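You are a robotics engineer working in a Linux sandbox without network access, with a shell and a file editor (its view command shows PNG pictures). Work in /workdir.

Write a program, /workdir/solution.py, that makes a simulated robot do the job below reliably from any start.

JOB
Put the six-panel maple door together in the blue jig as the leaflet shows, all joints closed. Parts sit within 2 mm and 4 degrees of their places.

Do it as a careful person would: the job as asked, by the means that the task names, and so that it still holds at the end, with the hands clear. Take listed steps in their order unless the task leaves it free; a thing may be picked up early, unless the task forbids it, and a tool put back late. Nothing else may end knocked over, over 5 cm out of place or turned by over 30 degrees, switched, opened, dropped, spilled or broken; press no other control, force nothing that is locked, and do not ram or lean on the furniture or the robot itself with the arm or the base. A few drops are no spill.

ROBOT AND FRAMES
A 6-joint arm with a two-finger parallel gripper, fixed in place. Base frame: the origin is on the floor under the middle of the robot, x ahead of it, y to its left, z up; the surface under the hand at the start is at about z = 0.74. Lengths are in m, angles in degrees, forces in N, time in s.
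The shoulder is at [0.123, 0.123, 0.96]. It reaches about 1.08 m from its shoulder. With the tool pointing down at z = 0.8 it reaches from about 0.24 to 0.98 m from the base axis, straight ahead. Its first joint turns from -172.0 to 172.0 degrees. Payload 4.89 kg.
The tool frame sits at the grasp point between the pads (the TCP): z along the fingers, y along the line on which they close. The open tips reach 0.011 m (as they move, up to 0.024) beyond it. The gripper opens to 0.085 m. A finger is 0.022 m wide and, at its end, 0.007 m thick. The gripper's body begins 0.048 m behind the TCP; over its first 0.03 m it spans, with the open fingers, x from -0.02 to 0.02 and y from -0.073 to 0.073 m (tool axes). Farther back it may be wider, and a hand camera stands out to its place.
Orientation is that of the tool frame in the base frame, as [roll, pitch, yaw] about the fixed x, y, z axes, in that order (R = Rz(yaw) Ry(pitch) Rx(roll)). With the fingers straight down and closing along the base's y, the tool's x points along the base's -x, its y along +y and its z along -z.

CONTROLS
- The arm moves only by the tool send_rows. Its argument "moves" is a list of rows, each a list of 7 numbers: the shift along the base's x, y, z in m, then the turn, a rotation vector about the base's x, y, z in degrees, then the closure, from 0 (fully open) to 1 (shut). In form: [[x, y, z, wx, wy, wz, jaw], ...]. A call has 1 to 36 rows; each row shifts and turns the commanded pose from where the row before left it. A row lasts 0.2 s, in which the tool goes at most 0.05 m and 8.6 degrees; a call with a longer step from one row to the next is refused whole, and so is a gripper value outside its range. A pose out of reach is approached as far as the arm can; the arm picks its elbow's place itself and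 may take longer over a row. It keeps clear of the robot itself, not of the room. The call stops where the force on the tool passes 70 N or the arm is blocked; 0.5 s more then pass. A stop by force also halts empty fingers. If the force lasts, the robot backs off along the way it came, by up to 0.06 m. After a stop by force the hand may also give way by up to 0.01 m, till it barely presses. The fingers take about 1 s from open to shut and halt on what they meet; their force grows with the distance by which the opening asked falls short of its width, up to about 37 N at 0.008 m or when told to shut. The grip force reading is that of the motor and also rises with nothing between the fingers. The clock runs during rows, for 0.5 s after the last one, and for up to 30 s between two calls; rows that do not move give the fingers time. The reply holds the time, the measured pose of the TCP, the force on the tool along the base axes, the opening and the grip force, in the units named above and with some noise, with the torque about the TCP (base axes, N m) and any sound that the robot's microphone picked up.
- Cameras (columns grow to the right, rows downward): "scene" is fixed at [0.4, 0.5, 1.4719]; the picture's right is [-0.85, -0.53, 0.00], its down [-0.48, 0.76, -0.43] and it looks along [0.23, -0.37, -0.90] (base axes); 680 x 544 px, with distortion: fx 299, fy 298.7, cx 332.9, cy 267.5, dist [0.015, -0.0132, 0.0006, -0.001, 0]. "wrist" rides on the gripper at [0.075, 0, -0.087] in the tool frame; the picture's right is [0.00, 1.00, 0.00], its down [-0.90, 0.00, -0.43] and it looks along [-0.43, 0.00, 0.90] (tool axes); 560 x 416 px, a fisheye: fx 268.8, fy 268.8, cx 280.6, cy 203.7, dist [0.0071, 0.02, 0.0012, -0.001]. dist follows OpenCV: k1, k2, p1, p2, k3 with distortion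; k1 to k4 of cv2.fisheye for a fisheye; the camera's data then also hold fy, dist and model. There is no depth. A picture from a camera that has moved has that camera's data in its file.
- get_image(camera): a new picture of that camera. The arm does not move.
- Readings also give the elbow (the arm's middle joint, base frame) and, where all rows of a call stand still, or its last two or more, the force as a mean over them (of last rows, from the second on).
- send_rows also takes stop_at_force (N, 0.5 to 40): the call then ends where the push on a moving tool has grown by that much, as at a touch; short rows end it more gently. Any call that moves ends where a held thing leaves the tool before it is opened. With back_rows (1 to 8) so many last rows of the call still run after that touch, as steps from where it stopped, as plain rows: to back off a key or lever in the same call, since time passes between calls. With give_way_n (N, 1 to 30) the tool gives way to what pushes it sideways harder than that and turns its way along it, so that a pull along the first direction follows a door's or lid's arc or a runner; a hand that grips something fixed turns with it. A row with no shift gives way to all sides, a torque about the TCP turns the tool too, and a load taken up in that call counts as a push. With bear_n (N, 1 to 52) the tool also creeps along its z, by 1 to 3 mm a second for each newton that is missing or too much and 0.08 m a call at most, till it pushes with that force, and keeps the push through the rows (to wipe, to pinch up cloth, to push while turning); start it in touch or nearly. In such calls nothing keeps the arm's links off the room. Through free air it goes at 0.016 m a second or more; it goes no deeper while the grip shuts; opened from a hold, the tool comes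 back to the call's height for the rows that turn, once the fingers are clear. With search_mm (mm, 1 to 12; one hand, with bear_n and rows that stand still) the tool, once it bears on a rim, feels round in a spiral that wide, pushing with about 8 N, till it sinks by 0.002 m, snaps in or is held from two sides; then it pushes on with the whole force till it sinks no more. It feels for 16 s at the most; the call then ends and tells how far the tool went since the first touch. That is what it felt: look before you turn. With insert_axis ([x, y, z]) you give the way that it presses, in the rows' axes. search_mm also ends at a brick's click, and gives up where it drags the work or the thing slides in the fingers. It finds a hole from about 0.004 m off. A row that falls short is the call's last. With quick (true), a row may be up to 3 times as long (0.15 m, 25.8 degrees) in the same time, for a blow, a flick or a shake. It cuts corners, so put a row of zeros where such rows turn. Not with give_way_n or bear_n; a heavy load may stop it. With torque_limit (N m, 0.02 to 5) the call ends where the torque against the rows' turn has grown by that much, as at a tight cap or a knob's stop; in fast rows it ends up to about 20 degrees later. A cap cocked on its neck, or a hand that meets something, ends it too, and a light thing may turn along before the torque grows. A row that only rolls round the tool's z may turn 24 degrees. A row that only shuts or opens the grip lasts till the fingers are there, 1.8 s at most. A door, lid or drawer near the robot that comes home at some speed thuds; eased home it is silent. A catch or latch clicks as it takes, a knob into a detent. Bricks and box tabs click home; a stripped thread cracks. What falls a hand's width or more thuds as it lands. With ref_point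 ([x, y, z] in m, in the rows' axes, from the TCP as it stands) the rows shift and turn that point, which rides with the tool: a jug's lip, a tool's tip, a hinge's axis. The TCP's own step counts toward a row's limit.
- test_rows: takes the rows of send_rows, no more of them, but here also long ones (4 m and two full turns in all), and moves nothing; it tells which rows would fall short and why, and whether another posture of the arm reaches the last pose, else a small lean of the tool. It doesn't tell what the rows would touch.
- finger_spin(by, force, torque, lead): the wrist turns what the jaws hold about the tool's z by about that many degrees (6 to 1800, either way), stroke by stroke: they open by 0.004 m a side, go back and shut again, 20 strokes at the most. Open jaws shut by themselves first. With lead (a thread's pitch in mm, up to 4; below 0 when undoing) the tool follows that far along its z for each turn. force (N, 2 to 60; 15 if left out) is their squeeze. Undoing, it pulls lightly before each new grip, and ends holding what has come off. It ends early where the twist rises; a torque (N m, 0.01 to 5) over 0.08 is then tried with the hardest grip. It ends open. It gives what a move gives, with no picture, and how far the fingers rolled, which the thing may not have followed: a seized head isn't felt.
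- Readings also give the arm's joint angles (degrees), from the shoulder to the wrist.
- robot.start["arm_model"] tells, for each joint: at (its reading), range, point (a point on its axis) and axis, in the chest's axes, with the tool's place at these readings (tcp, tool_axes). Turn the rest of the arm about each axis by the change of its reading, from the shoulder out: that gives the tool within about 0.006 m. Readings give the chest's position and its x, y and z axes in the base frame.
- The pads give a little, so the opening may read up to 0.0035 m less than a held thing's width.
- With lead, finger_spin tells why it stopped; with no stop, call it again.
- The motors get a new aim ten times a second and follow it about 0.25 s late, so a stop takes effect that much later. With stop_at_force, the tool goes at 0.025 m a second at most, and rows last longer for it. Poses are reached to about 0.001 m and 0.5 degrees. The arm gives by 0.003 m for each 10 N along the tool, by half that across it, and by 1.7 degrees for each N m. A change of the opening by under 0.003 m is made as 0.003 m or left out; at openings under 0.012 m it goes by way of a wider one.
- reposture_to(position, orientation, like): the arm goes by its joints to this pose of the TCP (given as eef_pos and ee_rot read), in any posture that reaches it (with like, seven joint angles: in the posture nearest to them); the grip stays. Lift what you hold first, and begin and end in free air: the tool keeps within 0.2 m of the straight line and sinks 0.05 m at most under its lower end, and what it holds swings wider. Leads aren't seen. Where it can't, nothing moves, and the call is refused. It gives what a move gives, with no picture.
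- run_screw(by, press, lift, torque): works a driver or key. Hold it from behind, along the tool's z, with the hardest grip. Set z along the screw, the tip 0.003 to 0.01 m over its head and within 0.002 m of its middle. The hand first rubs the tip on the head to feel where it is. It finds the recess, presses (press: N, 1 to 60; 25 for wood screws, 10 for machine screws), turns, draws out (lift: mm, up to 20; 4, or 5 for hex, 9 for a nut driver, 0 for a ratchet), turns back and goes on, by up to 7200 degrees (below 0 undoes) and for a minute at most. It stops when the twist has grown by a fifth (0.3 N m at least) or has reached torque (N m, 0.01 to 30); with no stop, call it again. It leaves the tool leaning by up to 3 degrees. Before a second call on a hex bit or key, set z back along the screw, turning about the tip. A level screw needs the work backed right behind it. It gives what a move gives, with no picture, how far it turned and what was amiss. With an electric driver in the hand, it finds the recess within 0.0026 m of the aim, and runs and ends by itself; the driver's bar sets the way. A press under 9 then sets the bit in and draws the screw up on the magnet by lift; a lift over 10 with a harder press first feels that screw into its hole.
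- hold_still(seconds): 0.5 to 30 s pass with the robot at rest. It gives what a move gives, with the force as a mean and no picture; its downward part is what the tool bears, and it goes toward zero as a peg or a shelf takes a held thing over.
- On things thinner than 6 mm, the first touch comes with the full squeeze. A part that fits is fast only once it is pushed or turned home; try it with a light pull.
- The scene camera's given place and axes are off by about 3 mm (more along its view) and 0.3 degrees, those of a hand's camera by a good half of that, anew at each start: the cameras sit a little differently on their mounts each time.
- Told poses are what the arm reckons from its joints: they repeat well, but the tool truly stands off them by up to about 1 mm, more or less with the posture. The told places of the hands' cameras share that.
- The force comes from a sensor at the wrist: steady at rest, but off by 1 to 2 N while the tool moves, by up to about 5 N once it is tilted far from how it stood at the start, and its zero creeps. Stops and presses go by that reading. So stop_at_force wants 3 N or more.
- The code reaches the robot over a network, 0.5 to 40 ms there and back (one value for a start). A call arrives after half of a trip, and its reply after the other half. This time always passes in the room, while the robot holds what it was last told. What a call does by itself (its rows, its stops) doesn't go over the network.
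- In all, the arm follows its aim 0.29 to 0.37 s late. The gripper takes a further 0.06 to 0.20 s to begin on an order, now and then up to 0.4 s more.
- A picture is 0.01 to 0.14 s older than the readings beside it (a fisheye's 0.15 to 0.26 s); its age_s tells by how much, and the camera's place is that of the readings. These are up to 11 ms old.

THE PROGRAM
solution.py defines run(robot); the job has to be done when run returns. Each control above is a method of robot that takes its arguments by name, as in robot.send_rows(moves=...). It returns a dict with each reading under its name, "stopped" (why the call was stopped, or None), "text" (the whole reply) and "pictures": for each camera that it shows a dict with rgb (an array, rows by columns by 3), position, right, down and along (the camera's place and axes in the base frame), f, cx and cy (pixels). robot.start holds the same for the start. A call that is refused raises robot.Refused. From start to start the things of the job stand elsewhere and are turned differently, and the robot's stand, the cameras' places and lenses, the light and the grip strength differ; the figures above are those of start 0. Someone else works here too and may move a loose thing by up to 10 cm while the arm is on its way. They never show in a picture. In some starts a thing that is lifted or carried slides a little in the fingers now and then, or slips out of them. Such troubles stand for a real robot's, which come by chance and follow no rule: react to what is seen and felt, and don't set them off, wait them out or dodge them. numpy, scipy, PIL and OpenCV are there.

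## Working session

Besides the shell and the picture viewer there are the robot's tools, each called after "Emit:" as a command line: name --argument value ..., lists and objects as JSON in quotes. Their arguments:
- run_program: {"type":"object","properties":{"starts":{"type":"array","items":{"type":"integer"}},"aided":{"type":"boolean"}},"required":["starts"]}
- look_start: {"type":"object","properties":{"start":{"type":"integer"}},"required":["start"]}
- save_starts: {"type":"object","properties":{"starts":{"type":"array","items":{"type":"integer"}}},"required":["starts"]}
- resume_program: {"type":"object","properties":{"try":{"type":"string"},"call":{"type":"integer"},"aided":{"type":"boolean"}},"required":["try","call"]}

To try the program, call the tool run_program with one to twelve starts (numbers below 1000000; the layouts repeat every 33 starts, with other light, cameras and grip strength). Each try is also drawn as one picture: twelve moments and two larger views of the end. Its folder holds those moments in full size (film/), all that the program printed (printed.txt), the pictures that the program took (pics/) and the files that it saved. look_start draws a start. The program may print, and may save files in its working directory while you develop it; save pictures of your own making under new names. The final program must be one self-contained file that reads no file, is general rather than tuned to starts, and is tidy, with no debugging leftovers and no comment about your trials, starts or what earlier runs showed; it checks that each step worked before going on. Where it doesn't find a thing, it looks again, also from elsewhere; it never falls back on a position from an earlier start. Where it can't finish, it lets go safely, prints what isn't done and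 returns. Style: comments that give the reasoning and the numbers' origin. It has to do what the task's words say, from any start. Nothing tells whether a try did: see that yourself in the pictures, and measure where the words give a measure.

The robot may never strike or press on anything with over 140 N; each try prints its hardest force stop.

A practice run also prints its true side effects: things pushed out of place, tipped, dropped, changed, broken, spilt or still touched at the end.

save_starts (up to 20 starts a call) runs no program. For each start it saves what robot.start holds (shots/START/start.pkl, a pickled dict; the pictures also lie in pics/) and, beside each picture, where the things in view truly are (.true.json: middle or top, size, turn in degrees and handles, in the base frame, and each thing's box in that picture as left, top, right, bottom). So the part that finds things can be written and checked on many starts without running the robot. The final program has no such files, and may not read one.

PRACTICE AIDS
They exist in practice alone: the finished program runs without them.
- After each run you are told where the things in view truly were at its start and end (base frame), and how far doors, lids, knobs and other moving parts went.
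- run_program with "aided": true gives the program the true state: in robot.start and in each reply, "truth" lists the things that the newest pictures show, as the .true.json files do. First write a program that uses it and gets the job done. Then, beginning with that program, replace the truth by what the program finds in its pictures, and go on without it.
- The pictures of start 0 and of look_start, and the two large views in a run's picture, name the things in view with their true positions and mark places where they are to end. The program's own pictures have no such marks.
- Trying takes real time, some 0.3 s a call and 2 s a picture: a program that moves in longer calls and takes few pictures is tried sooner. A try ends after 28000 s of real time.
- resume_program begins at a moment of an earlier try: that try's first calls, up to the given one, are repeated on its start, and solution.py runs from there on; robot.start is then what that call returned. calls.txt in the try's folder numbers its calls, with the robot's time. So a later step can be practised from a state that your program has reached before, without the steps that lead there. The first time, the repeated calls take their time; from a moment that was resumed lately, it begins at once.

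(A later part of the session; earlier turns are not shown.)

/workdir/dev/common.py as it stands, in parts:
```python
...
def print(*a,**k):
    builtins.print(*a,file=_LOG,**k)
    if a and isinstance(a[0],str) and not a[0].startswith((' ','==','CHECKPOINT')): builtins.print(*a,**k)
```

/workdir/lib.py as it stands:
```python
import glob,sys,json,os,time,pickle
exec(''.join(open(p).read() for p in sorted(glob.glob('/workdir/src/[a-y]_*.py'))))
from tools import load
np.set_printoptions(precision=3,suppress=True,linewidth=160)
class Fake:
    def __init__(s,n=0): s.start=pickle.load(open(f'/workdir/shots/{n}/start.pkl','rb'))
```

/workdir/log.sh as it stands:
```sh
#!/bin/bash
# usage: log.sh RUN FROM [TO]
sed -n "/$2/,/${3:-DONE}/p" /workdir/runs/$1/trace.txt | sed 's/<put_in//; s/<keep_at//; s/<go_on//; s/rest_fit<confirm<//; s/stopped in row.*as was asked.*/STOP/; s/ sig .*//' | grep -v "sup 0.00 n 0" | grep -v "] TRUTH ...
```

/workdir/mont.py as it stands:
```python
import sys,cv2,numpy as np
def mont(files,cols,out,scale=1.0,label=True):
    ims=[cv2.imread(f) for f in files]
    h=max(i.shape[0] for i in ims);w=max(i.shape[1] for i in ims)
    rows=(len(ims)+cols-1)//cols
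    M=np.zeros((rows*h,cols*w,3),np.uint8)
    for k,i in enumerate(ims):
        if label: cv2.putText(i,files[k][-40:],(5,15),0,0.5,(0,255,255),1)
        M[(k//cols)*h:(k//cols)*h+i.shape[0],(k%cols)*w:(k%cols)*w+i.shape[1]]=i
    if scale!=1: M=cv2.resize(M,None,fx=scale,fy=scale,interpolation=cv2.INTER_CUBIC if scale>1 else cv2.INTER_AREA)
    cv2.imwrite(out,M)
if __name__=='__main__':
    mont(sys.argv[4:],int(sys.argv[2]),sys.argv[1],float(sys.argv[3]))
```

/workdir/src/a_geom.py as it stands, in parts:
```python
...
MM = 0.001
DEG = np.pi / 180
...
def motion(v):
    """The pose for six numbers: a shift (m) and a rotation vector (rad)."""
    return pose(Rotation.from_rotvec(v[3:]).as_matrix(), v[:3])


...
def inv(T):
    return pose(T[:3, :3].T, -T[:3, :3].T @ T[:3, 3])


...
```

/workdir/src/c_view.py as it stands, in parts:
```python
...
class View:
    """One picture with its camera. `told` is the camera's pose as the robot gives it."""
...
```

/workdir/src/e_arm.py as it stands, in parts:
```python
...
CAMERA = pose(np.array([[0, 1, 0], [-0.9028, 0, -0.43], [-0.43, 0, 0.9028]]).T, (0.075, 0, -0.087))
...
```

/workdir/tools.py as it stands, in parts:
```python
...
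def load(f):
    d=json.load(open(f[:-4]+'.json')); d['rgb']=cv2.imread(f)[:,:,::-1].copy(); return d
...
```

Emit:
run_program --starts '[1,4,5,7,10,11,12,14,15,16]' --aided true

```text
start 1: the program ran to its end; ended at 678 s after 374 calls; force stops 0; side effects: none; picture: runs/022_start1/film.png
truly, at the start (base frame, m): maple stile middle [0.656, 0.145, 0.762], turned 95.0 degrees; maple stile middle [0.556, 0.14, 0.762], turned -88.0 degrees; end rail middle [0.585, 0.594, 0.749], turned -8.0 degrees; middle rail middle [0.676, 0.593, 0.749], turned -2.0 degrees; middle rail middle [0.745, 0.565, 0.749], turned 0.0 degrees; end rail middle [0.826, 0.596, 0.749], turned -12.0 degrees; door panel middle [0.575, -0.2, 0.79], turned -101.0 degrees; door panel middle [0.615, -0.208, 0.79], turned -101.0 degrees; door panel middle [0.654, -0.215, 0.79], turned -101.0 degrees; door panel middle [0.693, -0.223, 0.79], turned -101.0 degrees; door panel middle [0.733, -0.23, 0.79], turned -101.0 degrees; door panel middle [0.772, -0.238, 0.79], turned -101.0 degrees; maple muntin middle [0.976, 0.016, 0.755], turned 66.0 degrees; maple muntin middle [0.65, -0.379, 0.755], turned -124.0 degrees; maple muntin middle [0.939, -0.284, 0.755], turned 130.0 degrees; panel holder middle [0.674, -0.219, 0.752], turned -101.0 degrees
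truly, at the end (base frame, m): maple stile middle [0.79, 0.15, 0.774], turned 90.0 degrees; maple stile middle [0.556, 0.14, 0.762], turned -88.0 degrees; end rail middle [0.79, 0.368, 0.877], turned -90.0 degrees; middle rail middle [0.79, 0.222, 0.877], turned 90.0 degrees; middle rail middle [0.79, 0.078, 0.877], turned 90.0 degrees; end rail middle [0.79, -0.068, 0.877], turned 90.0 degrees; door panel middle [0.575, -0.2, 0.79], turned -101.0 degrees; door panel middle [0.615, -0.208, 0.79], turned -101.0 degrees; door panel middle [0.654, -0.215, 0.79], turned -101.0 degrees; door panel middle [0.79, 0.296, 0.829], turned -90.0 degrees; door panel middle [0.79, 0.15, 0.829], turned -90.0 degrees; door panel middle [0.79, 0.004, 0.829], turned -90.0 degrees; maple muntin middle [0.976, 0.016, 0.755], turned 66.0 degrees; maple muntin middle [0.65, -0.379, 0.755], turned -124.0 degrees; maple muntin middle [0.79, 0.006, 0.876], turned 90.0 degrees; panel holder middle [0.674, -0.219, 0.752], turned -101.0 degrees
a muntin is not where it was; trying again
a muntin is not where it was; trying again
a muntin is not where it was; trying again
a muntin is not where it was; trying again
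a muntin is not where it was; trying again
a muntin is not where it was; trying again
a muntin is not where it was; trying again
a muntin is not where it was; trying again
FAILED Trouble('too many mishaps') at call 374

start 4: the program ran to its end; ended at 356 s after 178 calls; force stops 0; side effects: none; picture: runs/022_start4/film.png
truly, at the start (base frame, m): maple stile middle [0.539, 0.159, 0.762], turned -93.0 degrees; maple stile middle [0.474, 0.153, 0.762], turned -87.0 degrees; end rail middle [0.475, 0.552, 0.749], turned 7.0 degrees; middle rail middle [0.562, 0.54, 0.749], turned -8.0 degrees; middle rail middle [0.641, 0.567, 0.749], turned 1.0 degrees; end rail middle [0.72, 0.556, 0.749], turned 8.0 degrees; door panel middle [0.49, -0.202, 0.79], turned -105.0 degrees; door panel middle [0.529, -0.212, 0.79], turned -105.0 degrees; door panel middle [0.568, -0.222, 0.79], turned -105.0 degrees; door panel middle [0.607, -0.232, 0.79], turned -105.0 degrees; door panel middle [0.645, -0.242, 0.79], turned -105.0 degrees; door panel middle [0.684, -0.252, 0.79], turned -105.0 degrees; maple muntin middle [0.872, -0.153, 0.755], turned -121.0 degrees; maple muntin middle [0.61, -0.398, 0.755], turned -165.0 degrees; maple muntin middle [0.72, -0.436, 0.755], turned -72.0 degrees; panel holder middle [0.587, -0.227, 0.752], turned -105.0 degrees
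truly, at the end (base frame, m): maple stile middle [0.69, 0.15, 0.774], turned -90.0 degrees; maple stile middle [0.474, 0.153, 0.762], turned -87.0 degrees; end rail middle [0.475, 0.552, 0.749], turned 7.0 degrees; middle rail middle [0.562, 0.54, 0.749], turned -8.0 degrees; middle rail middle [0.641, 0.567, 0.749], turned 1.0 degrees; end rail middle [0.72, 0.556, 0.749], turned 8.0 degrees; door panel middle [0.49, -0.202, 0.79], turned -105.0 degrees; door panel middle [0.529, -0.212, 0.79], turned -105.0 degrees; door panel middle [0.568, -0.222, 0.79], turned -105.0 degrees; door panel middle [0.607, -0.232, 0.79], turned -105.0 degrees; door panel middle [0.645, -0.242, 0.79], turned -105.0 degrees; door panel middle [0.684, -0.252, 0.79], turned -105.0 degrees; maple muntin middle [0.872, -0.153, 0.755], turned -121.0 degrees; maple muntin middle [0.61, -0.398, 0.755], turned -165.0 degrees; maple muntin middle [0.72, -0.436, 0.755], turned -72.0 degrees; frame leaflet middle [0.89, 0.428, 0.873], turned -95.0 degrees
the arm was stopped: stopped in row 3: the held thing left the tool; the commanded pose is now the measured one; trying again
no stile can be taken; trying again
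no stile can be taken; trying again
no stile can be taken; trying again
no stile can be taken; trying again
no stile can be taken; trying again
no stile can be taken; trying again
no stile can be taken; trying again
FAILED Trouble('too many mishaps') at call 178

start 5: the program ran to its end; ended at 1018 s after 598 calls; force stops 0; side effects: none; picture: runs/022_start5/film.png
truly, at the start (base frame, m): maple stile middle [0.655, 0.277, 0.762], turned 90.0 degrees; maple stile middle [0.587, 0.24, 0.762], turned -82.0 degrees; end rail middle [0.584, 0.685, 0.749], turned 5.0 degrees; middle rail middle [0.672, 0.647, 0.749], turned -7.0 degrees; middle rail middle [0.762, 0.669, 0.749], turned -5.0 degrees; end rail middle [0.85, 0.69, 0.749], turned -5.0 degrees; door panel middle [0.565, -0.113, 0.79], turned -87.0 degrees; door panel middle [0.605, -0.11, 0.79], turned -87.0 degrees; door panel middle [0.645, -0.108, 0.79], turned -87.0 degrees; door panel middle [0.685, -0.106, 0.79], turned -87.0 degrees; door panel middle [0.725, -0.103, 0.79], turned -87.0 degrees; door panel middle [0.765, -0.101, 0.79], turned -87.0 degrees; maple muntin middle [0.94, 0.063, 0.755], turned 155.0 degrees; maple muntin middle [0.615, -0.245, 0.755], turned -103.0 degrees; maple muntin middle [0.829, -0.29, 0.755], turned 134.0 degrees; panel holder middle [0.665, -0.107, 0.752], turned -87.0 degrees
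truly, at the end (base frame, m): maple stile middle [0.79, 0.251, 0.774], turned 90.0 degrees; maple stile middle [0.79, 0.251, 0.979], turned -90.0 degrees; end rail middle [0.79, 0.468, 0.877], turned -90.0 degrees; middle rail middle [0.789, 0.323, 0.877], turned 90.0 degrees; middle rail middle [0.79, 0.178, 0.877], turned 90.0 degrees; end rail middle [0.79, 0.033, 0.877], turned 90.0 degrees; door panel middle [0.79, 0.396, 0.924], turned -90.0 degrees; door panel middle [0.789, 0.251, 0.924], turned -90.0 degrees; door panel middle [0.79, 0.106, 0.924], turned -90.0 degrees; door panel middle [0.79, 0.396, 0.829], turned -90.0 degrees; door panel middle [0.79, 0.25, 0.829], turned -90.0 degrees; door panel middle [0.79, 0.105, 0.829], turned -90.0 degrees; maple muntin middle [0.79, 0.106, 0.876], turned -90.0 degrees; maple muntin middle [0.789, 0.395, 0.876], turned -90.0 degrees; maple muntin middle [0.79, 0.251, 0.876], turned 90.0 degrees
a rail is not where it was; trying again
DONE

start 7: the program ran to its end; ended at 1036 s after 583 calls; force stops 0; side effects: none; picture: runs/022_start7/film.png
truly, at the start (base frame, m): maple stile middle [0.598, 0.185, 0.762], turned -86.0 degrees; maple stile middle [0.523, 0.199, 0.762], turned -96.0 degrees; end rail middle [0.517, 0.641, 0.749], turned -6.0 degrees; middle rail middle [0.616, 0.603, 0.749], turned -10.0 degrees; middle rail middle [0.709, 0.602, 0.749], turned -4.0 degrees; end rail middle [0.79, 0.654, 0.749], turned 3.0 degrees; door panel middle [0.589, -0.217, 0.79], turned -89.0 degrees; door panel middle [0.629, -0.216, 0.79], turned -89.0 degrees; door panel middle [0.669, -0.215, 0.79], turned -89.0 degrees; door panel middle [0.709, -0.214, 0.79], turned -89.0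 degrees; door panel middle [0.749, -0.213, 0.79], turned -89.0 degrees; door panel middle [0.789, -0.212, 0.79], turned -89.0 degrees; maple muntin middle [0.959, 0.058, 0.755], turned -23.0 degrees; maple muntin middle [0.836, -0.364, 0.755], turned -47.0 degrees; maple muntin middle [0.938, -0.099, 0.755], turned -151.0 degrees
truly, at the end (base frame, m): maple stile middle [0.74, 0.2, 0.774], turned -90.0 degrees; maple stile middle [0.74, 0.2, 0.979], turned -90.0 degrees; end rail middle [0.74, 0.418, 0.877], turned -90.0 degrees; middle rail middle [0.74, 0.273, 0.877], turned 90.0 degrees; middle rail middle [0.74, 0.128, 0.877], turned 90.0 degrees; end rail middle [0.74, -0.017, 0.877], turned 90.0 degrees; door panel middle [0.74, 0.346, 0.924], turned -90.0 degrees; door panel middle [0.74, 0.201, 0.924], turned -90.0 degrees; door panel middle [0.74, 0.056, 0.924], turned -90.0 degrees; door panel middle [0.74, 0.346, 0.829], turned -90.0 degrees; door panel middle [0.74, 0.2, 0.829], turned -90.0 degrees; door panel middle [0.74, 0.056, 0.829], turned -90.0 degrees; maple muntin middle [0.74, 0.055, 0.876], turned -90.0 degrees; maple muntin middle [0.74, 0.346, 0.876], turned -90.0 degrees; maple muntin middle [0.74, 0.2, 0.876], turned 90.0 degrees
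DONE

start 10: the program ran to its end; ended at 993 s after 621 calls; force stops 0; side effects: frame panel is still touched; picture: runs/022_start10/film.png
truly, at the start (base frame, m): maple stile middle [0.646, 0.227, 0.762], turned 84.0 degrees; maple stile middle [0.553, 0.213, 0.762], turned -96.0 degrees; end rail middle [0.525, 0.628, 0.749], turned -7.0 degrees; middle rail middle [0.61, 0.679, 0.749], turned -6.0 degrees; middle rail middle [0.685, 0.692, 0.749], turned -3.0 degrees; end rail middle [0.765, 0.708, 0.749], turned 1.0 degrees; door panel middle [0.544, -0.15, 0.79], turned -93.0 degrees; door panel middle [0.584, -0.151, 0.79], turned -93.0 degrees; door panel middle [0.624, -0.153, 0.79], turned -93.0 degrees; door panel middle [0.664, -0.155, 0.79], turned -93.0 degrees; door panel middle [0.704, -0.157, 0.79], turned -93.0 degrees; door panel middle [0.744, -0.159, 0.79], turned -93.0 degrees; maple muntin middle [0.968, -0.037, 0.755], turned -168.0 degrees; maple muntin middle [0.581, -0.311, 0.755], turned 136.0 degrees; maple muntin middle [0.811, -0.286, 0.755], turned 31.0 degrees
truly, at the end (base frame, m): maple stile middle [0.74, 0.249, 0.774], turned 90.0 degrees; maple stile middle [0.553, 0.213, 0.762], turned -96.0 degrees; end rail middle [0.74, 0.467, 0.877], turned -90.0 degrees; middle rail middle [0.74, 0.322, 0.877], turned 90.0 degrees; middle rail middle [0.74, 0.177, 0.877], turned 90.0 degrees; end rail middle [0.74, 0.032, 0.877], turned 90.0 degrees; door panel middle [0.544, -0.149, 0.79], turned -93.0 degrees; door panel middle [0.741, 0.254, 1.047], turned -90.0 degrees; door panel middle [0.74, 0.105, 0.924], turned -90.0 degrees; door panel middle [0.74, 0.394, 0.829], turned -90.0 degrees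; door panel middle [0.74, 0.249, 0.829], turned -90.0 degrees; door panel middle [0.74, 0.105, 0.829], turned -90.0 degrees; maple muntin middle [0.74, 0.105, 0.876], turned -90.0 degrees; maple muntin middle [0.74, 0.395, 0.876], turned 90.0 degrees; maple muntin middle [0.74, 0.249, 0.876], turned 90.0 degrees
the upper panel doesn't go in; trying again
FAILED Trouble("the upper panel doesn't go in") at call 621

start 11: the program ran to its end; ended at 975 s after 584 calls; force stops 0; side effects: none; picture: runs/022_start11/film.png
truly, at the start (base frame, m): maple stile middle [0.682, 0.187, 0.762], turned -85.0 degrees; maple stile middle [0.584, 0.184, 0.762], turned -97.0 degrees; end rail middle [0.565, 0.62, 0.749], turned 2.0 degrees; middle rail middle [0.675, 0.612, 0.749], turned -3.0 degrees; middle rail middle [0.745, 0.6, 0.749], turned 1.0 degrees; end rail middle [0.823, 0.601, 0.749], turned -2.0 degrees; door panel middle [0.572, -0.224, 0.79], turned -79.0 degrees; door panel middle [0.611, -0.217, 0.79], turned -79.0 degrees; door panel middle [0.65, -0.209, 0.79], turned -79.0 degrees; door panel middle [0.69, -0.201, 0.79], turned -79.0 degrees; door panel middle [0.729, -0.193, 0.79], turned -79.0 degrees; door panel middle [0.768, -0.186, 0.79], turned -79.0 degrees; maple muntin middle [0.937, -0.152, 0.755], turned 87.0 degrees; maple muntin middle [0.71, -0.405, 0.755], turned 171.0 degrees; maple muntin middle [0.958, 0.122, 0.755], turned -83.0 degrees
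truly, at the end (base frame, m): maple stile middle [0.79, 0.199, 0.774], turned -90.0 degrees; maple stile middle [0.789, 0.199, 0.979], turned -90.0 degrees; end rail middle [0.79, 0.417, 0.877], turned -90.0 degrees; middle rail middle [0.79, 0.272, 0.877], turned 90.0 degrees; middle rail middle [0.79, 0.127, 0.877], turned 90.0 degrees; end rail middle [0.789, -0.018, 0.877], turned 90.0 degrees; door panel middle [0.79, 0.345, 0.924], turned -90.0 degrees; door panel middle [0.79, 0.199, 0.924], turned -90.0 degrees; door panel middle [0.79, 0.055, 0.924], turned -90.0 degrees; door panel middle [0.79, 0.345, 0.829], turned -90.0 degrees; door panel middle [0.79, 0.2, 0.829], turned -90.0 degrees; door panel middle [0.79, 0.054, 0.829], turned -90.0 degrees; maple muntin middle [0.79, 0.2, 0.876], turned 90.0 degrees; maple muntin middle [0.79, 0.345, 0.876], turned 90.0 degrees; maple muntin middle [0.79, 0.055, 0.876], turned -90.0 degrees
DONE

start 12: the program ran to its end; ended at 1059 s after 598 calls; force stops 0; side effects: none; picture: runs/022_start12/film.png
truly, at the start (base frame, m): maple stile middle [0.62, 0.199, 0.762], turned -86.0 degrees; maple stile middle [0.536, 0.197, 0.762], turned -86.0 degrees; end rail middle [0.536, 0.601, 0.749], turned 3.0 degrees; middle rail middle [0.614, 0.614, 0.749], turned -6.0 degrees; middle rail middle [0.709, 0.601, 0.749], turned -12.0 degrees; end rail middle [0.815, 0.638, 0.749], turned -12.0 degrees; door panel middle [0.511, -0.123, 0.79], turned -105.0 degrees; door panel middle [0.549, -0.133, 0.79], turned -105.0 degrees; door panel middle [0.588, -0.143, 0.79], turned -105.0 degrees; door panel middle [0.627, -0.153, 0.79], turned -105.0 degrees; door panel middle [0.665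, -0.163, 0.79], turned -105.0 degrees; door panel middle [0.704, -0.174, 0.79], turned -105.0 degrees; maple muntin middle [0.917, -0.01, 0.755], turned 164.0 degrees; maple muntin middle [0.789, -0.304, 0.755], turned 55.0 degrees; maple muntin middle [0.656, -0.267, 0.755], turned 4.0 degrees
truly, at the end (base frame, m): maple stile middle [0.74, 0.2, 0.774], turned -90.0 degrees; maple stile middle [0.74, 0.201, 0.979], turned -90.0 degrees; end rail middle [0.74, 0.418, 0.877], turned -90.0 degrees; middle rail middle [0.739, 0.273, 0.877], turned 90.0 degrees; middle rail middle [0.739, 0.128, 0.877], turned 90.0 degrees; end rail middle [0.739, -0.017, 0.877], turned 90.0 degrees; door panel middle [0.74, 0.346, 0.924], turned -90.0 degrees; door panel middle [0.739, 0.201, 0.924], turned -90.0 degrees; door panel middle [0.739, 0.056, 0.924], turned -90.0 degrees; door panel middle [0.739, 0.346, 0.829], turned -90.0 degrees; door panel middle [0.739, 0.201, 0.829], turned -90.0 degrees; door panel middle [0.74, 0.056, 0.829], turned -90.0 degrees; maple muntin middle [0.74, 0.056, 0.876], turned 90.0 degrees; maple muntin middle [0.739, 0.201, 0.876], turned 90.0 degrees; maple muntin middle [0.739, 0.346, 0.876], turned 90.0 degrees
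the arm was stopped: stopped in row 8: the held thing left the tool; the commanded pose is now the measured one; trying again
the arm was stopped: stopped in row 7: the held thing left the tool; the commanded pose is now the measured one; trying again
DONE

start 14: the program ran to its end; ended at 1257 s after 686 calls; force stops 0; side effects: none; picture: runs/022_start14/film.png
truly, at the start (base frame, m): maple stile middle [0.68, 0.139, 0.762], turned 90.0 degrees; maple stile middle [0.585, 0.173, 0.762], turned -99.0 degrees; end rail middle [0.592, 0.58, 0.749], turned -3.0 degrees; middle rail middle [0.672, 0.501, 0.749], turned 1.0 degrees; middle rail middle [0.76, 0.582, 0.749], turned -1.0 degrees; end rail middle [0.858, 0.609, 0.749], turned -19.0 degrees; door panel middle [0.581, -0.222, 0.79], turned -107.0 degrees; door panel middle [0.619, -0.233, 0.79], turned -107.0 degrees; door panel middle [0.657, -0.245, 0.79], turned -107.0 degrees; door panel middle [0.696, -0.257, 0.79], turned -107.0 degrees; door panel middle [0.734, -0.269, 0.79], turned -107.0 degrees; door panel middle [0.772, -0.28, 0.79], turned -107.0 degrees; maple muntin middle [0.901, 0.102, 0.755], turned 30.0 degrees; maple muntin middle [0.726, -0.437, 0.755], turned -42.0 degrees; maple muntin middle [0.969, -0.197, 0.755], turned -104.0 degrees; panel holder middle [0.677, -0.251, 0.752], turned -107.0 degrees
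truly, at the end (base frame, m): maple stile middle [0.79, 0.15, 0.774], turned 90.0 degrees; maple stile middle [0.58, 0.17, 0.749], turned -98.0 degrees; end rail middle [0.79, 0.367, 0.877], turned -90.0 degrees; middle rail middle [0.789, 0.222, 0.877], turned 90.0 degrees; middle rail middle [0.789, 0.077, 0.877], turned 90.0 degrees; end rail middle [0.79, -0.068, 0.877], turned 91.0 degrees; door panel middle [0.79, 0.295, 0.924], turned -90.0 degrees; door panel middle [0.789, 0.149, 0.924], turned -90.0 degrees; door panel middle [0.789, 0.005, 0.924], turned -90.0 degrees; door panel middle [0.79, 0.295, 0.829], turned -90.0 degrees; door panel middle [0.79, 0.15, 0.829], turned -90.0 degrees; door panel middle [0.789, 0.004, 0.829], turned -90.0 degrees; maple muntin middle [0.789, 0.005, 0.876], turned -90.0 degrees; maple muntin middle [0.789, 0.15, 0.876], turned -90.0 degrees; maple muntin middle [0.789, 0.295, 0.876], turned -90.0 degrees; frame leaflet middle [1.072, 0.475, 0.873], turned -82.0 degrees
the arm was stopped: stopped in row 7: the held thing left the tool; the commanded pose is now the measured one; trying again
no stile can be taken; trying again
no stile can be taken; trying again
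no stile can be taken; trying again
no stile can be taken; trying again
no stile can be taken; trying again
no stile can be taken; trying again
no stile can be taken; trying again
FAILED Trouble('too many mishaps') at call 686

start 15: the program ran to its end; ended at 1089 s after 620 calls; force stops 0; side effects: none; picture: runs/022_start15/film.png
truly, at the start (base frame, m): maple stile middle [0.621, 0.202, 0.762], turned -95.0 degrees; maple stile middle [0.547, 0.183, 0.762], turned -89.0 degrees; end rail middle [0.534, 0.607, 0.749], turned 4.0 degrees; middle rail middle [0.62, 0.606, 0.749], turned -8.0 degrees; middle rail middle [0.697, 0.623, 0.749], turned 0.0 degrees; end rail middle [0.775, 0.627, 0.749], turned -8.0 degrees; door panel middle [0.494, -0.17, 0.79], turned -89.0 degrees; door panel middle [0.534, -0.17, 0.79], turned -89.0 degrees; door panel middle [0.574, -0.169, 0.79], turned -89.0 degrees; door panel middle [0.614, -0.169, 0.79], turned -89.0 degrees; door panel middle [0.654, -0.169, 0.79], turned -89.0 degrees; door panel middle [0.694, -0.168, 0.79], turned -89.0 degrees; maple muntin middle [0.704, -0.328, 0.755], turned -128.0 degrees; maple muntin middle [0.542, -0.352, 0.755], turned 129.0 degrees; maple muntin middle [0.864, -0.011, 0.755], turned 135.0 degrees
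truly, at the end (base frame, m): maple stile middle [0.74, 0.2, 0.774], turned -90.0 degrees; maple stile middle [0.739, 0.2, 0.98], turned -90.0 degrees; end rail middle [0.739, 0.418, 0.877], turned -90.0 degrees; middle rail middle [0.74, 0.273, 0.877], turned 90.0 degrees; middle rail middle [0.739, 0.128, 0.877], turned 90.0 degrees; end rail middle [0.739, -0.017, 0.877], turned 90.0 degrees; door panel middle [0.739, 0.345, 0.924], turned -90.0 degrees; door panel middle [0.739, 0.2, 0.924], turned -90.0 degrees; door panel middle [0.739, 0.055, 0.924], turned -90.0 degrees; door panel middle [0.739, 0.346, 0.829], turned -90.0 degrees; door panel middle [0.739, 0.2, 0.829], turned -90.0 degrees; door panel middle [0.739, 0.056, 0.829], turned -90.0 degrees; maple muntin middle [0.739, 0.2, 0.876], turned -90.0 degrees; maple muntin middle [0.74, 0.345, 0.876], turned -90.0 degrees; maple muntin middle [0.739, 0.055, 0.876], turned 90.0 degrees
DONE

start 16: the program ran to its end; ended at 1177 s after 665 calls; force stops 0; side effects: none; picture: runs/022_start16/film.png
truly, at the start (base frame, m): maple stile middle [0.669, 0.154, 0.762], turned -101.0 degrees; maple stile middle [0.568, 0.177, 0.762], turned -88.0 degrees; end rail middle [0.559, 0.597, 0.749], turned 4.0 degrees; middle rail middle [0.665, 0.58, 0.749], turned 1.0 degrees; middle rail middle [0.738, 0.569, 0.749], turned -2.0 degrees; end rail middle [0.842, 0.575, 0.749], turned 9.0 degrees; door panel middle [0.555, -0.216, 0.79], turned -88.0 degrees; door panel middle [0.595, -0.215, 0.79], turned -88.0 degrees; door panel middle [0.635, -0.213, 0.79], turned -88.0 degrees; door panel middle [0.675, -0.212, 0.79], turned -88.0 degrees; door panel middle [0.714,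 -0.211, 0.79], turned -88.0 degrees; door panel middle [0.754, -0.209, 0.79], turned -88.0 degrees; maple muntin middle [0.982, -0.183, 0.755], turned 86.0 degrees; maple muntin middle [0.684, -0.422, 0.755], turned 76.0 degrees; maple muntin middle [0.907, -0.375, 0.755], turned -1.0 degrees
truly, at the end (base frame, m): maple stile middle [0.79, 0.151, 0.774], turned -90.0 degrees; maple stile middle [0.568, 0.177, 0.762], turned -88.0 degrees; end rail middle [0.79, 0.368, 0.877], turned -90.0 degrees; middle rail middle [0.79, 0.223, 0.877], turned 90.0 degrees; middle rail middle [0.79, 0.078, 0.877], turned 90.0 degrees; end rail middle [0.79, -0.067, 0.877], turned 90.0 degrees; door panel middle [0.719, 0.297, 0.751], turned -83.0 degrees; door panel middle [0.79, 0.152, 0.924], turned -90.0 degrees; door panel middle [0.79, 0.006, 0.924], turned -90.0 degrees; door panel middle [0.79, 0.296, 0.829], turned -90.0 degrees; door panel middle [0.79, 0.151, 0.829], turned -90.0 degrees; door panel middle [0.79, 0.005, 0.829], turned -90.0 degrees; maple muntin middle [0.79, 0.296, 0.876], turned 90.0 degrees; maple muntin middle [0.79, 0.151, 0.876], turned 90.0 degrees; maple muntin middle [0.79, 0.006, 0.876], turned -90.0 degrees; frame leaflet middle [1.033, 0.478, 0.873], turned -95.0 degrees
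the arm was stopped: stopped in row 27: the held thing left the tool; the commanded pose is now the measured one; trying again
no panel can be taken; trying again
no panel can be taken; trying again
no panel can be taken; trying again
no panel can be taken; trying again
no panel can be taken; trying again
no panel can be taken; trying again
no panel can be taken; trying again
FAILED Trouble('too many mishaps') at call 665
```

```bash
cd /workdir; for s in 4 12 14 16; do echo "--- $s"; ./log.sh 022_start$s "CHECKPOINT c0" FAILED | grep -B4 -A1 "left the tool; th" | grep -v TEXT | cut -c1-165 | head -16; done; for s in 1 4 5 7 10 11 12 14 15 16; do echo "--- $s"; grep -E "HOLD" runs/022_start$s/trace.txt | sed 's/  */ /g; s/HOLD//' | python3 -c "
import sys,re
for l in sys.stdin:
    v=[float(x) for x in re.findall(r'-?\d+\.\d*',l)]
    if len(v)<9 or max(map(abs,v[:3]))>1.5 or max(map(abs,v[3:6]))>1.2 or max(map(abs,v[6:]))>2: print(l.rstrip())
"; done
```

```text
--- 4
   [37] pick err [ 0.4 -0.2 -0.5] F [-0.4 -0.1  0.1] Tq [ 0.03 -0.06  0.01] w 36.4  
   [38] pick err [ 0.4 -0.1 -0.4] F [-0.4  0.3  0.3] Tq [ 0.01 -0.03  0.01] w 18.7  
   [39] carry<pick<go_o err [ 0.5  0.1 -0.3] part [  9.4 150.5  82.7] F [-0.4  0.4 -3. ] Tq [ 0.01 -0.07 -0.02] w 18.7  
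   [41] carry<insert<go err [-0.3 -0.4 -0. ] part [-0.2 -0.4 78. ] F [-0.5  0.1 -0.3] Tq [-0.01 -0.08  0.02] w 0.0 stopped in row 3: the held thing left the tool; th
the arm was stopped: stopped in row 3: the held thing left the tool; the commanded pose is now the measured one; trying again
no stile can be taken; trying again
--- 12
   [79] pick err [-0.  -0.1 -0.3] F [2.5 3.5 2.2] Tq [-0.26  0.49 -0.35] w 62.8  
   [80] pick err [-0.  -0.2 -0.3] F [2.9 3.3 2.4] Tq [-0.19  0.67 -0.34] w 44.7  
   [81] carry<pick<go_o err [ 0.2 -0.2 -0.5] part [438.2 -75.6  69.8] F [2.7 3.1 0.1] Tq [-0.21  0.41 -0.31] w 44.7  
   [82] travel<insert<g err [ 540.6 -126.8  -87.9] part [ 341.7 -117.2  102. ] F [2.5 2.7 1.2] Tq [-0.19  0.41 -0.3 ] w 10.0 stopped in row 8: the held thing left th
the arm was stopped: stopped in row 8: the held thing left the tool; the commanded pose is now the measured one; trying again
   [86] fit identify<prep middle rail [-0.24 -0.73  0.36][0.   0.11 0.02] sup 0.75 n 137 sc 0.69
--
   [213] fit check<pick<pu panel [-0.06  0.17 -0.27][-0.   -0.   -0.49] sup 0.90 n 56 sc 0.76
   [214] pick err [ 0.4 -0.3  0.3] F [-0.2  0.6  0.9] Tq [-0.07  0.02  0.01] w 23.5  
   [215] pick err [ 0.4 -0.3  0.3] F [-0.2  0.7  1. ] Tq [-0.1   0.05  0.01] w 5.5  
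   [216] carry<pick<go_o err [ 0.4 -0.2 -2.3] part [-373.5   35.9  106.7] F [ 0.7 -0.   0.5] Tq [ 0.01  0.12 -0.  ] w 0.0 stopped in row 7: the held thing left the t
the arm was stopped: stopped in row 7: the held thing left the tool; the commanded pose is now the measured one; trying again
   [219] pick err [0.1 0.4 0. ] F [-0.2 -0.2  0.7] Tq [ 0.05 -0.03  0.02] w 24.0  
--- 14
   [573] pick err [ 0.2 -0.1 -0.2] F [-0.4 -0.1  0.7] Tq [ 0.01 -0.05  0.  ] w 36.8  
   [574] pick err [ 0.2  0.1 -0.3] F [-0.3  0.2  0.9] Tq [ 0.01 -0.08  0.05] w 18.9  
   [575] carry<pick<go_o err [0.1 0.1 0.1] part [ 22.1 204.7  82.7] F [ 0.6 -0.5 -1.9] Tq [ 0.14  0.14 -0.03] w 18.9  
   [576] travel<insert<g err [  1.6 122.9 -72.5] part [  1.5 123.4 216.1] F [ 0.2 -0.9 -0.2] Tq [0.13 0.05 0.  ] w 0.0 stopped in row 7: the held thing left the tool
the arm was stopped: stopped in row 7: the held thing left the tool; the commanded pose is now the measured one; trying again
no stile can be taken; trying again
--- 16
   [554] pick err [ 1.1  0.2 -0.2] F [ 1.  -0.3  0.6] Tq [ 0.06  0.15 -0.01] w 23.9  
   [555] pick err [ 1.1  0.2 -0.2] F [0.9 0.1 0.5] Tq [0.07 0.17 0.01] w 5.5  
   [556] carry<pick<go_o err [ 1.1  0.2 -0.5] part [-366.5  234.8  109.6] F [ 0.6  0.2 -0. ] Tq [0.09 0.06 0.02] w 5.5  
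   [557] travel<insert<g err [ 1.5  0.4 -0.2] part [147.3  25.2 307.7] F [0.2 0.1 0.1] Tq [-0.03  0.06  0.  ] w 0.0 stopped in row 27: the held thing left the tool; 
the arm was stopped: stopped in row 27: the held thing left the tool; the commanded pose is now the measured one; trying again
no panel can be taken; trying again
--- 1
 [69]  end rail change [-0.56 2.64 0.78][-0.08 -0.1 -0.12] after [ 0.1 2.3 -0.1]
 [127]  middle rail change [ 0.5 -3.21 0.89][-0.22 0.16 0.03] after [-0.1 1.3 -1.6]
 [187]  panel change [ 0.16 0.06 -3.36][0.49 1.06 0.22] after [-0.7 0.9 1.9]
 [257]  panel change [-0.14 0.23 0.07][-0.37 -0.02 0.15] after [ 1. -0.8 -3.9]
--- 4
--- 5
 [70]  end rail change [-0.11 3.55 -0.34][-3.59 -0.12 0.03] after [-0.5 0.4 0.6]
 [244]  panel change [ 0.12 -0.06 1.01][ 0.32 -1.26 -0.22] after [-2. 0.6 0.2]
 [502]  panel change [-0.13 -0.17 -9.97][-0.46 -0.47 0.25] after [-0.6 0.7 1. ]
--- 7
 [368]  muntin change [ 0.48 -0.01 1.88][0.14 7.12 0.01] after [-1. 0.4 2. ]
--- 10
 [197]  panel change [-4.12 -0.09 -4.03][-0.14 4.45 0.19] after [5. 0.1 3.5]
 [210]  panel change [-0.05 -0.03 0.05][-0. 0.04 0.03] after [5. 1.2 3. ]
 [222]  panel change [0.01 0.12 0.04][ 0.01 0.02 -0.11] after [5.5 0.2 3.1]
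 [235]  panel change [-0.16 -0.04 0.07][-0. 0.03 0.04] after [5.9 0.9 3.2]
 [291]  panel change [-0.86 -0.19 -2.19][-0.01 2.54 -0.09] after [ 0.6 0.6 -0.7]
 [546]  panel change [-4.13 0.01 -5.59][-0.15 3.98 0.16] after [4.5 0.8 4.5]
 [558]  panel change [-0.18 0.02 0.06][-0. -0.02 0.05] after [5. 0.5 4.3]
 [572]  panel change [-0.23 -0.01 0.06][ 0. -0.03 -0.02] after [4.8 0.4 5.1]
 [585]  panel change [-0.34 0.01 0.07][-0. -0.07 -0.02] after [6.3 0.3 4.8]
 [599]  panel change [-0.61 0.02 0.11][-0. -0.16 -0.02] after [6.7 0.7 5.4]
 [611]  panel change [-0.08 -0.01 0.05][ 0. -0.04 -0.01] after [6.7 0.2 4.6]
--- 11
 [419]  panel change [-4.99 -0.16 -6.93][0.33 5.47 0.19] after [ 5.5 -0. 6.9]
--- 12
 [64]  muntin change [ 0.72 -0.16 -17.48][-0.06 6.77 -0.15] after [ 1. -0.2 -4.1]
 [97]  end rail change [-0.28 5.08 0.18][-4.17 -0.94 0.03] after [-0. -0.5 0.7]
 [229]  panel change [ 2.92 -0.02 0.65][-0.11 -4.04 0.35] after [ 0. -0.4 -5.9]
 [297]  panel change [ 2.64 -0.07 -1.1 ][-0.06 -3.12 0.19] after [-1.3 0. -1.7]
 [370]  muntin change [ 0.01 0.11 -3.06][-0.35 -0.64 0.2 ] after [-1.2 -0.5 1.4]
--- 14
 [173]  end rail change [0.61 0.79 0.85][0.49 0.46 0.04] after [ 1.2 -5.4 0.1]
 [188]  end rail change [0.02 0.29 0.53][ 0.26 -0.09 -0.02] after [ 1. -4.5 -0.6]
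 [218]  panel change [-1.5 0.02 -1.54][0.4 1.79 0.25] after [ 2.6 -0.2 1.8]
 [288]  panel change [-2.13 0.18 -4.24][0. 4.8 0.07] after [ 0.4 -0.7 1.1]
--- 15
--- 16
 [84]  end rail change [0.33 0.91 2.7 ][-0.14 -0.17 -0.09] after [-0.7 -0.1 0.1]
 [115]  middle rail change [-0.49 -3.48 1.22][ 1.77 0.36 -0.01] after [-1.4 -0.5 0.2]
 [146]  middle rail change [-0.17 -2.13 5.44][-0.55 0.09 -0.01] after [-1. 0.7 -0.3]
 [208]  panel change [ 0.52 -0.13 -3.1 ][ 0.14 -3.1 0.07] after [-0.4 0.8 1. ]
 [310]  muntin change [-0.05 0.13 -2.47][-0.19 2.26 -0. ] after [-0.6 0.3 1.1]
 [486]  panel change [-0.83 -0.24 -5.09][-0.02 0.49 0.08] after [ 0.3 -0.2 1.5]
 [522]  panel change [-0.92 -0.29 -4.61][-0.12 0.32 0.14] after [ 0.2 -0.1 1.5]
```

```bash
cd /workdir && cat >> lib.py <<'E'
import re
def picfile(run,n):
    calls=[int(l.split()[0]) for l in open(f'runs/{run}/calls.txt') if 'get_image' in l and l[0].isdigit()]
    files=sorted(glob.glob(f'runs/{run}/pics/*_wrist.png'),key=lambda f:int(os.path.basename(f).split('_')[0]))
    return files[calls.index(n)-len(calls)]
def getview(run,n,mount=None):
    v=View(load(picfile(run,n)))
    if mount is not None: v.T=v.told@mount
    v.tool=v.told@inv(CAMERA); return v
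def truth(run,n):
    for l in open(f'runs/{run}/trace.txt'):
        if f'[{n}] TRUTH' in l: return json.loads(l.split('TRUTH')[1])
def mount(run):
    l=[l for l in open(f'runs/{run}/trace.txt') if 'mount' in l][0]
    v=[float(x) for x in re.findall(r'-?\d+\.\d*',l.split('mount')[1])][:6]
    return motion(np.r_[np.array(v[:3])*MM,np.array(v[3:])*DEG])
E
./log.sh 022_start1 "CHECKPOINT c9" FAILED | head -12 | cut -c1-150
python3 - <<'E'
from lib import *
from mont import mont
def nxt(run,n,k=0): return [int(l.split()[0]) for l in open(f'runs/{run}/calls.txt') if 'get_image' in l and l[0].isdigit() and int(l.split()[0])>n][k]
fs=[picfile('022_start16',nxt('022_start16',557,k)) for k in (0,1,5)]+[picfile('022_start14',nxt('022_start14',576,k)) for k in (0,2)]+[picfile('022_start4',nxt('022_start4',41,0))]
mont(fs,3,'view/a.png',0.9)
E
```

```text
CHECKPOINT c9 call 332 clock 597.9
== muntin
   [333] pick err [-0.2 -0.2 -0.3] F [ 1.3 -0.7 -0. ] Tq [ 0.02  0.08 -0.17] w 37.2  
   [335] fit check<pick<pu muntin [ 0.83 -0.07 -0.31][-0.    0.    0.05] sup 0.50 n 108 sc 0.63
   [335] fit check<pick<pu muntin [ 0.83 -0.07 -0.31][-0.    0.    0.05] sup 0.50 n 108 sc 0.63
a muntin is not where it was; trying again
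   [338] pick err [ 0.1 -0.1 -0.9] F [ 1.1  0.  -0.7] Tq [-0.01  0.15 -0.07] w 37.2  
   [341] fit check<pick<pu muntin [ 0.8   0.2  -0.32][-0.    0.   -0.02] sup 0.50 n 112 sc 0.67
   [341] fit check<pick<pu muntin [ 0.8   0.2  -0.32][-0.    0.   -0.02] sup 0.50 n 112 sc 0.67
a muntin is not where it was; trying again
   [344] pick err [ 0.1 -0.   0.5] F [ 0.9 -0.  -0.4] Tq [ 0.    0.1  -0.05] w 37.2  
   [346] fit check<pick<pu muntin [ 0.2  -0.01 -0.23][-0.    0.    0.04] sup 0.50 n 112 sc 0.63
```

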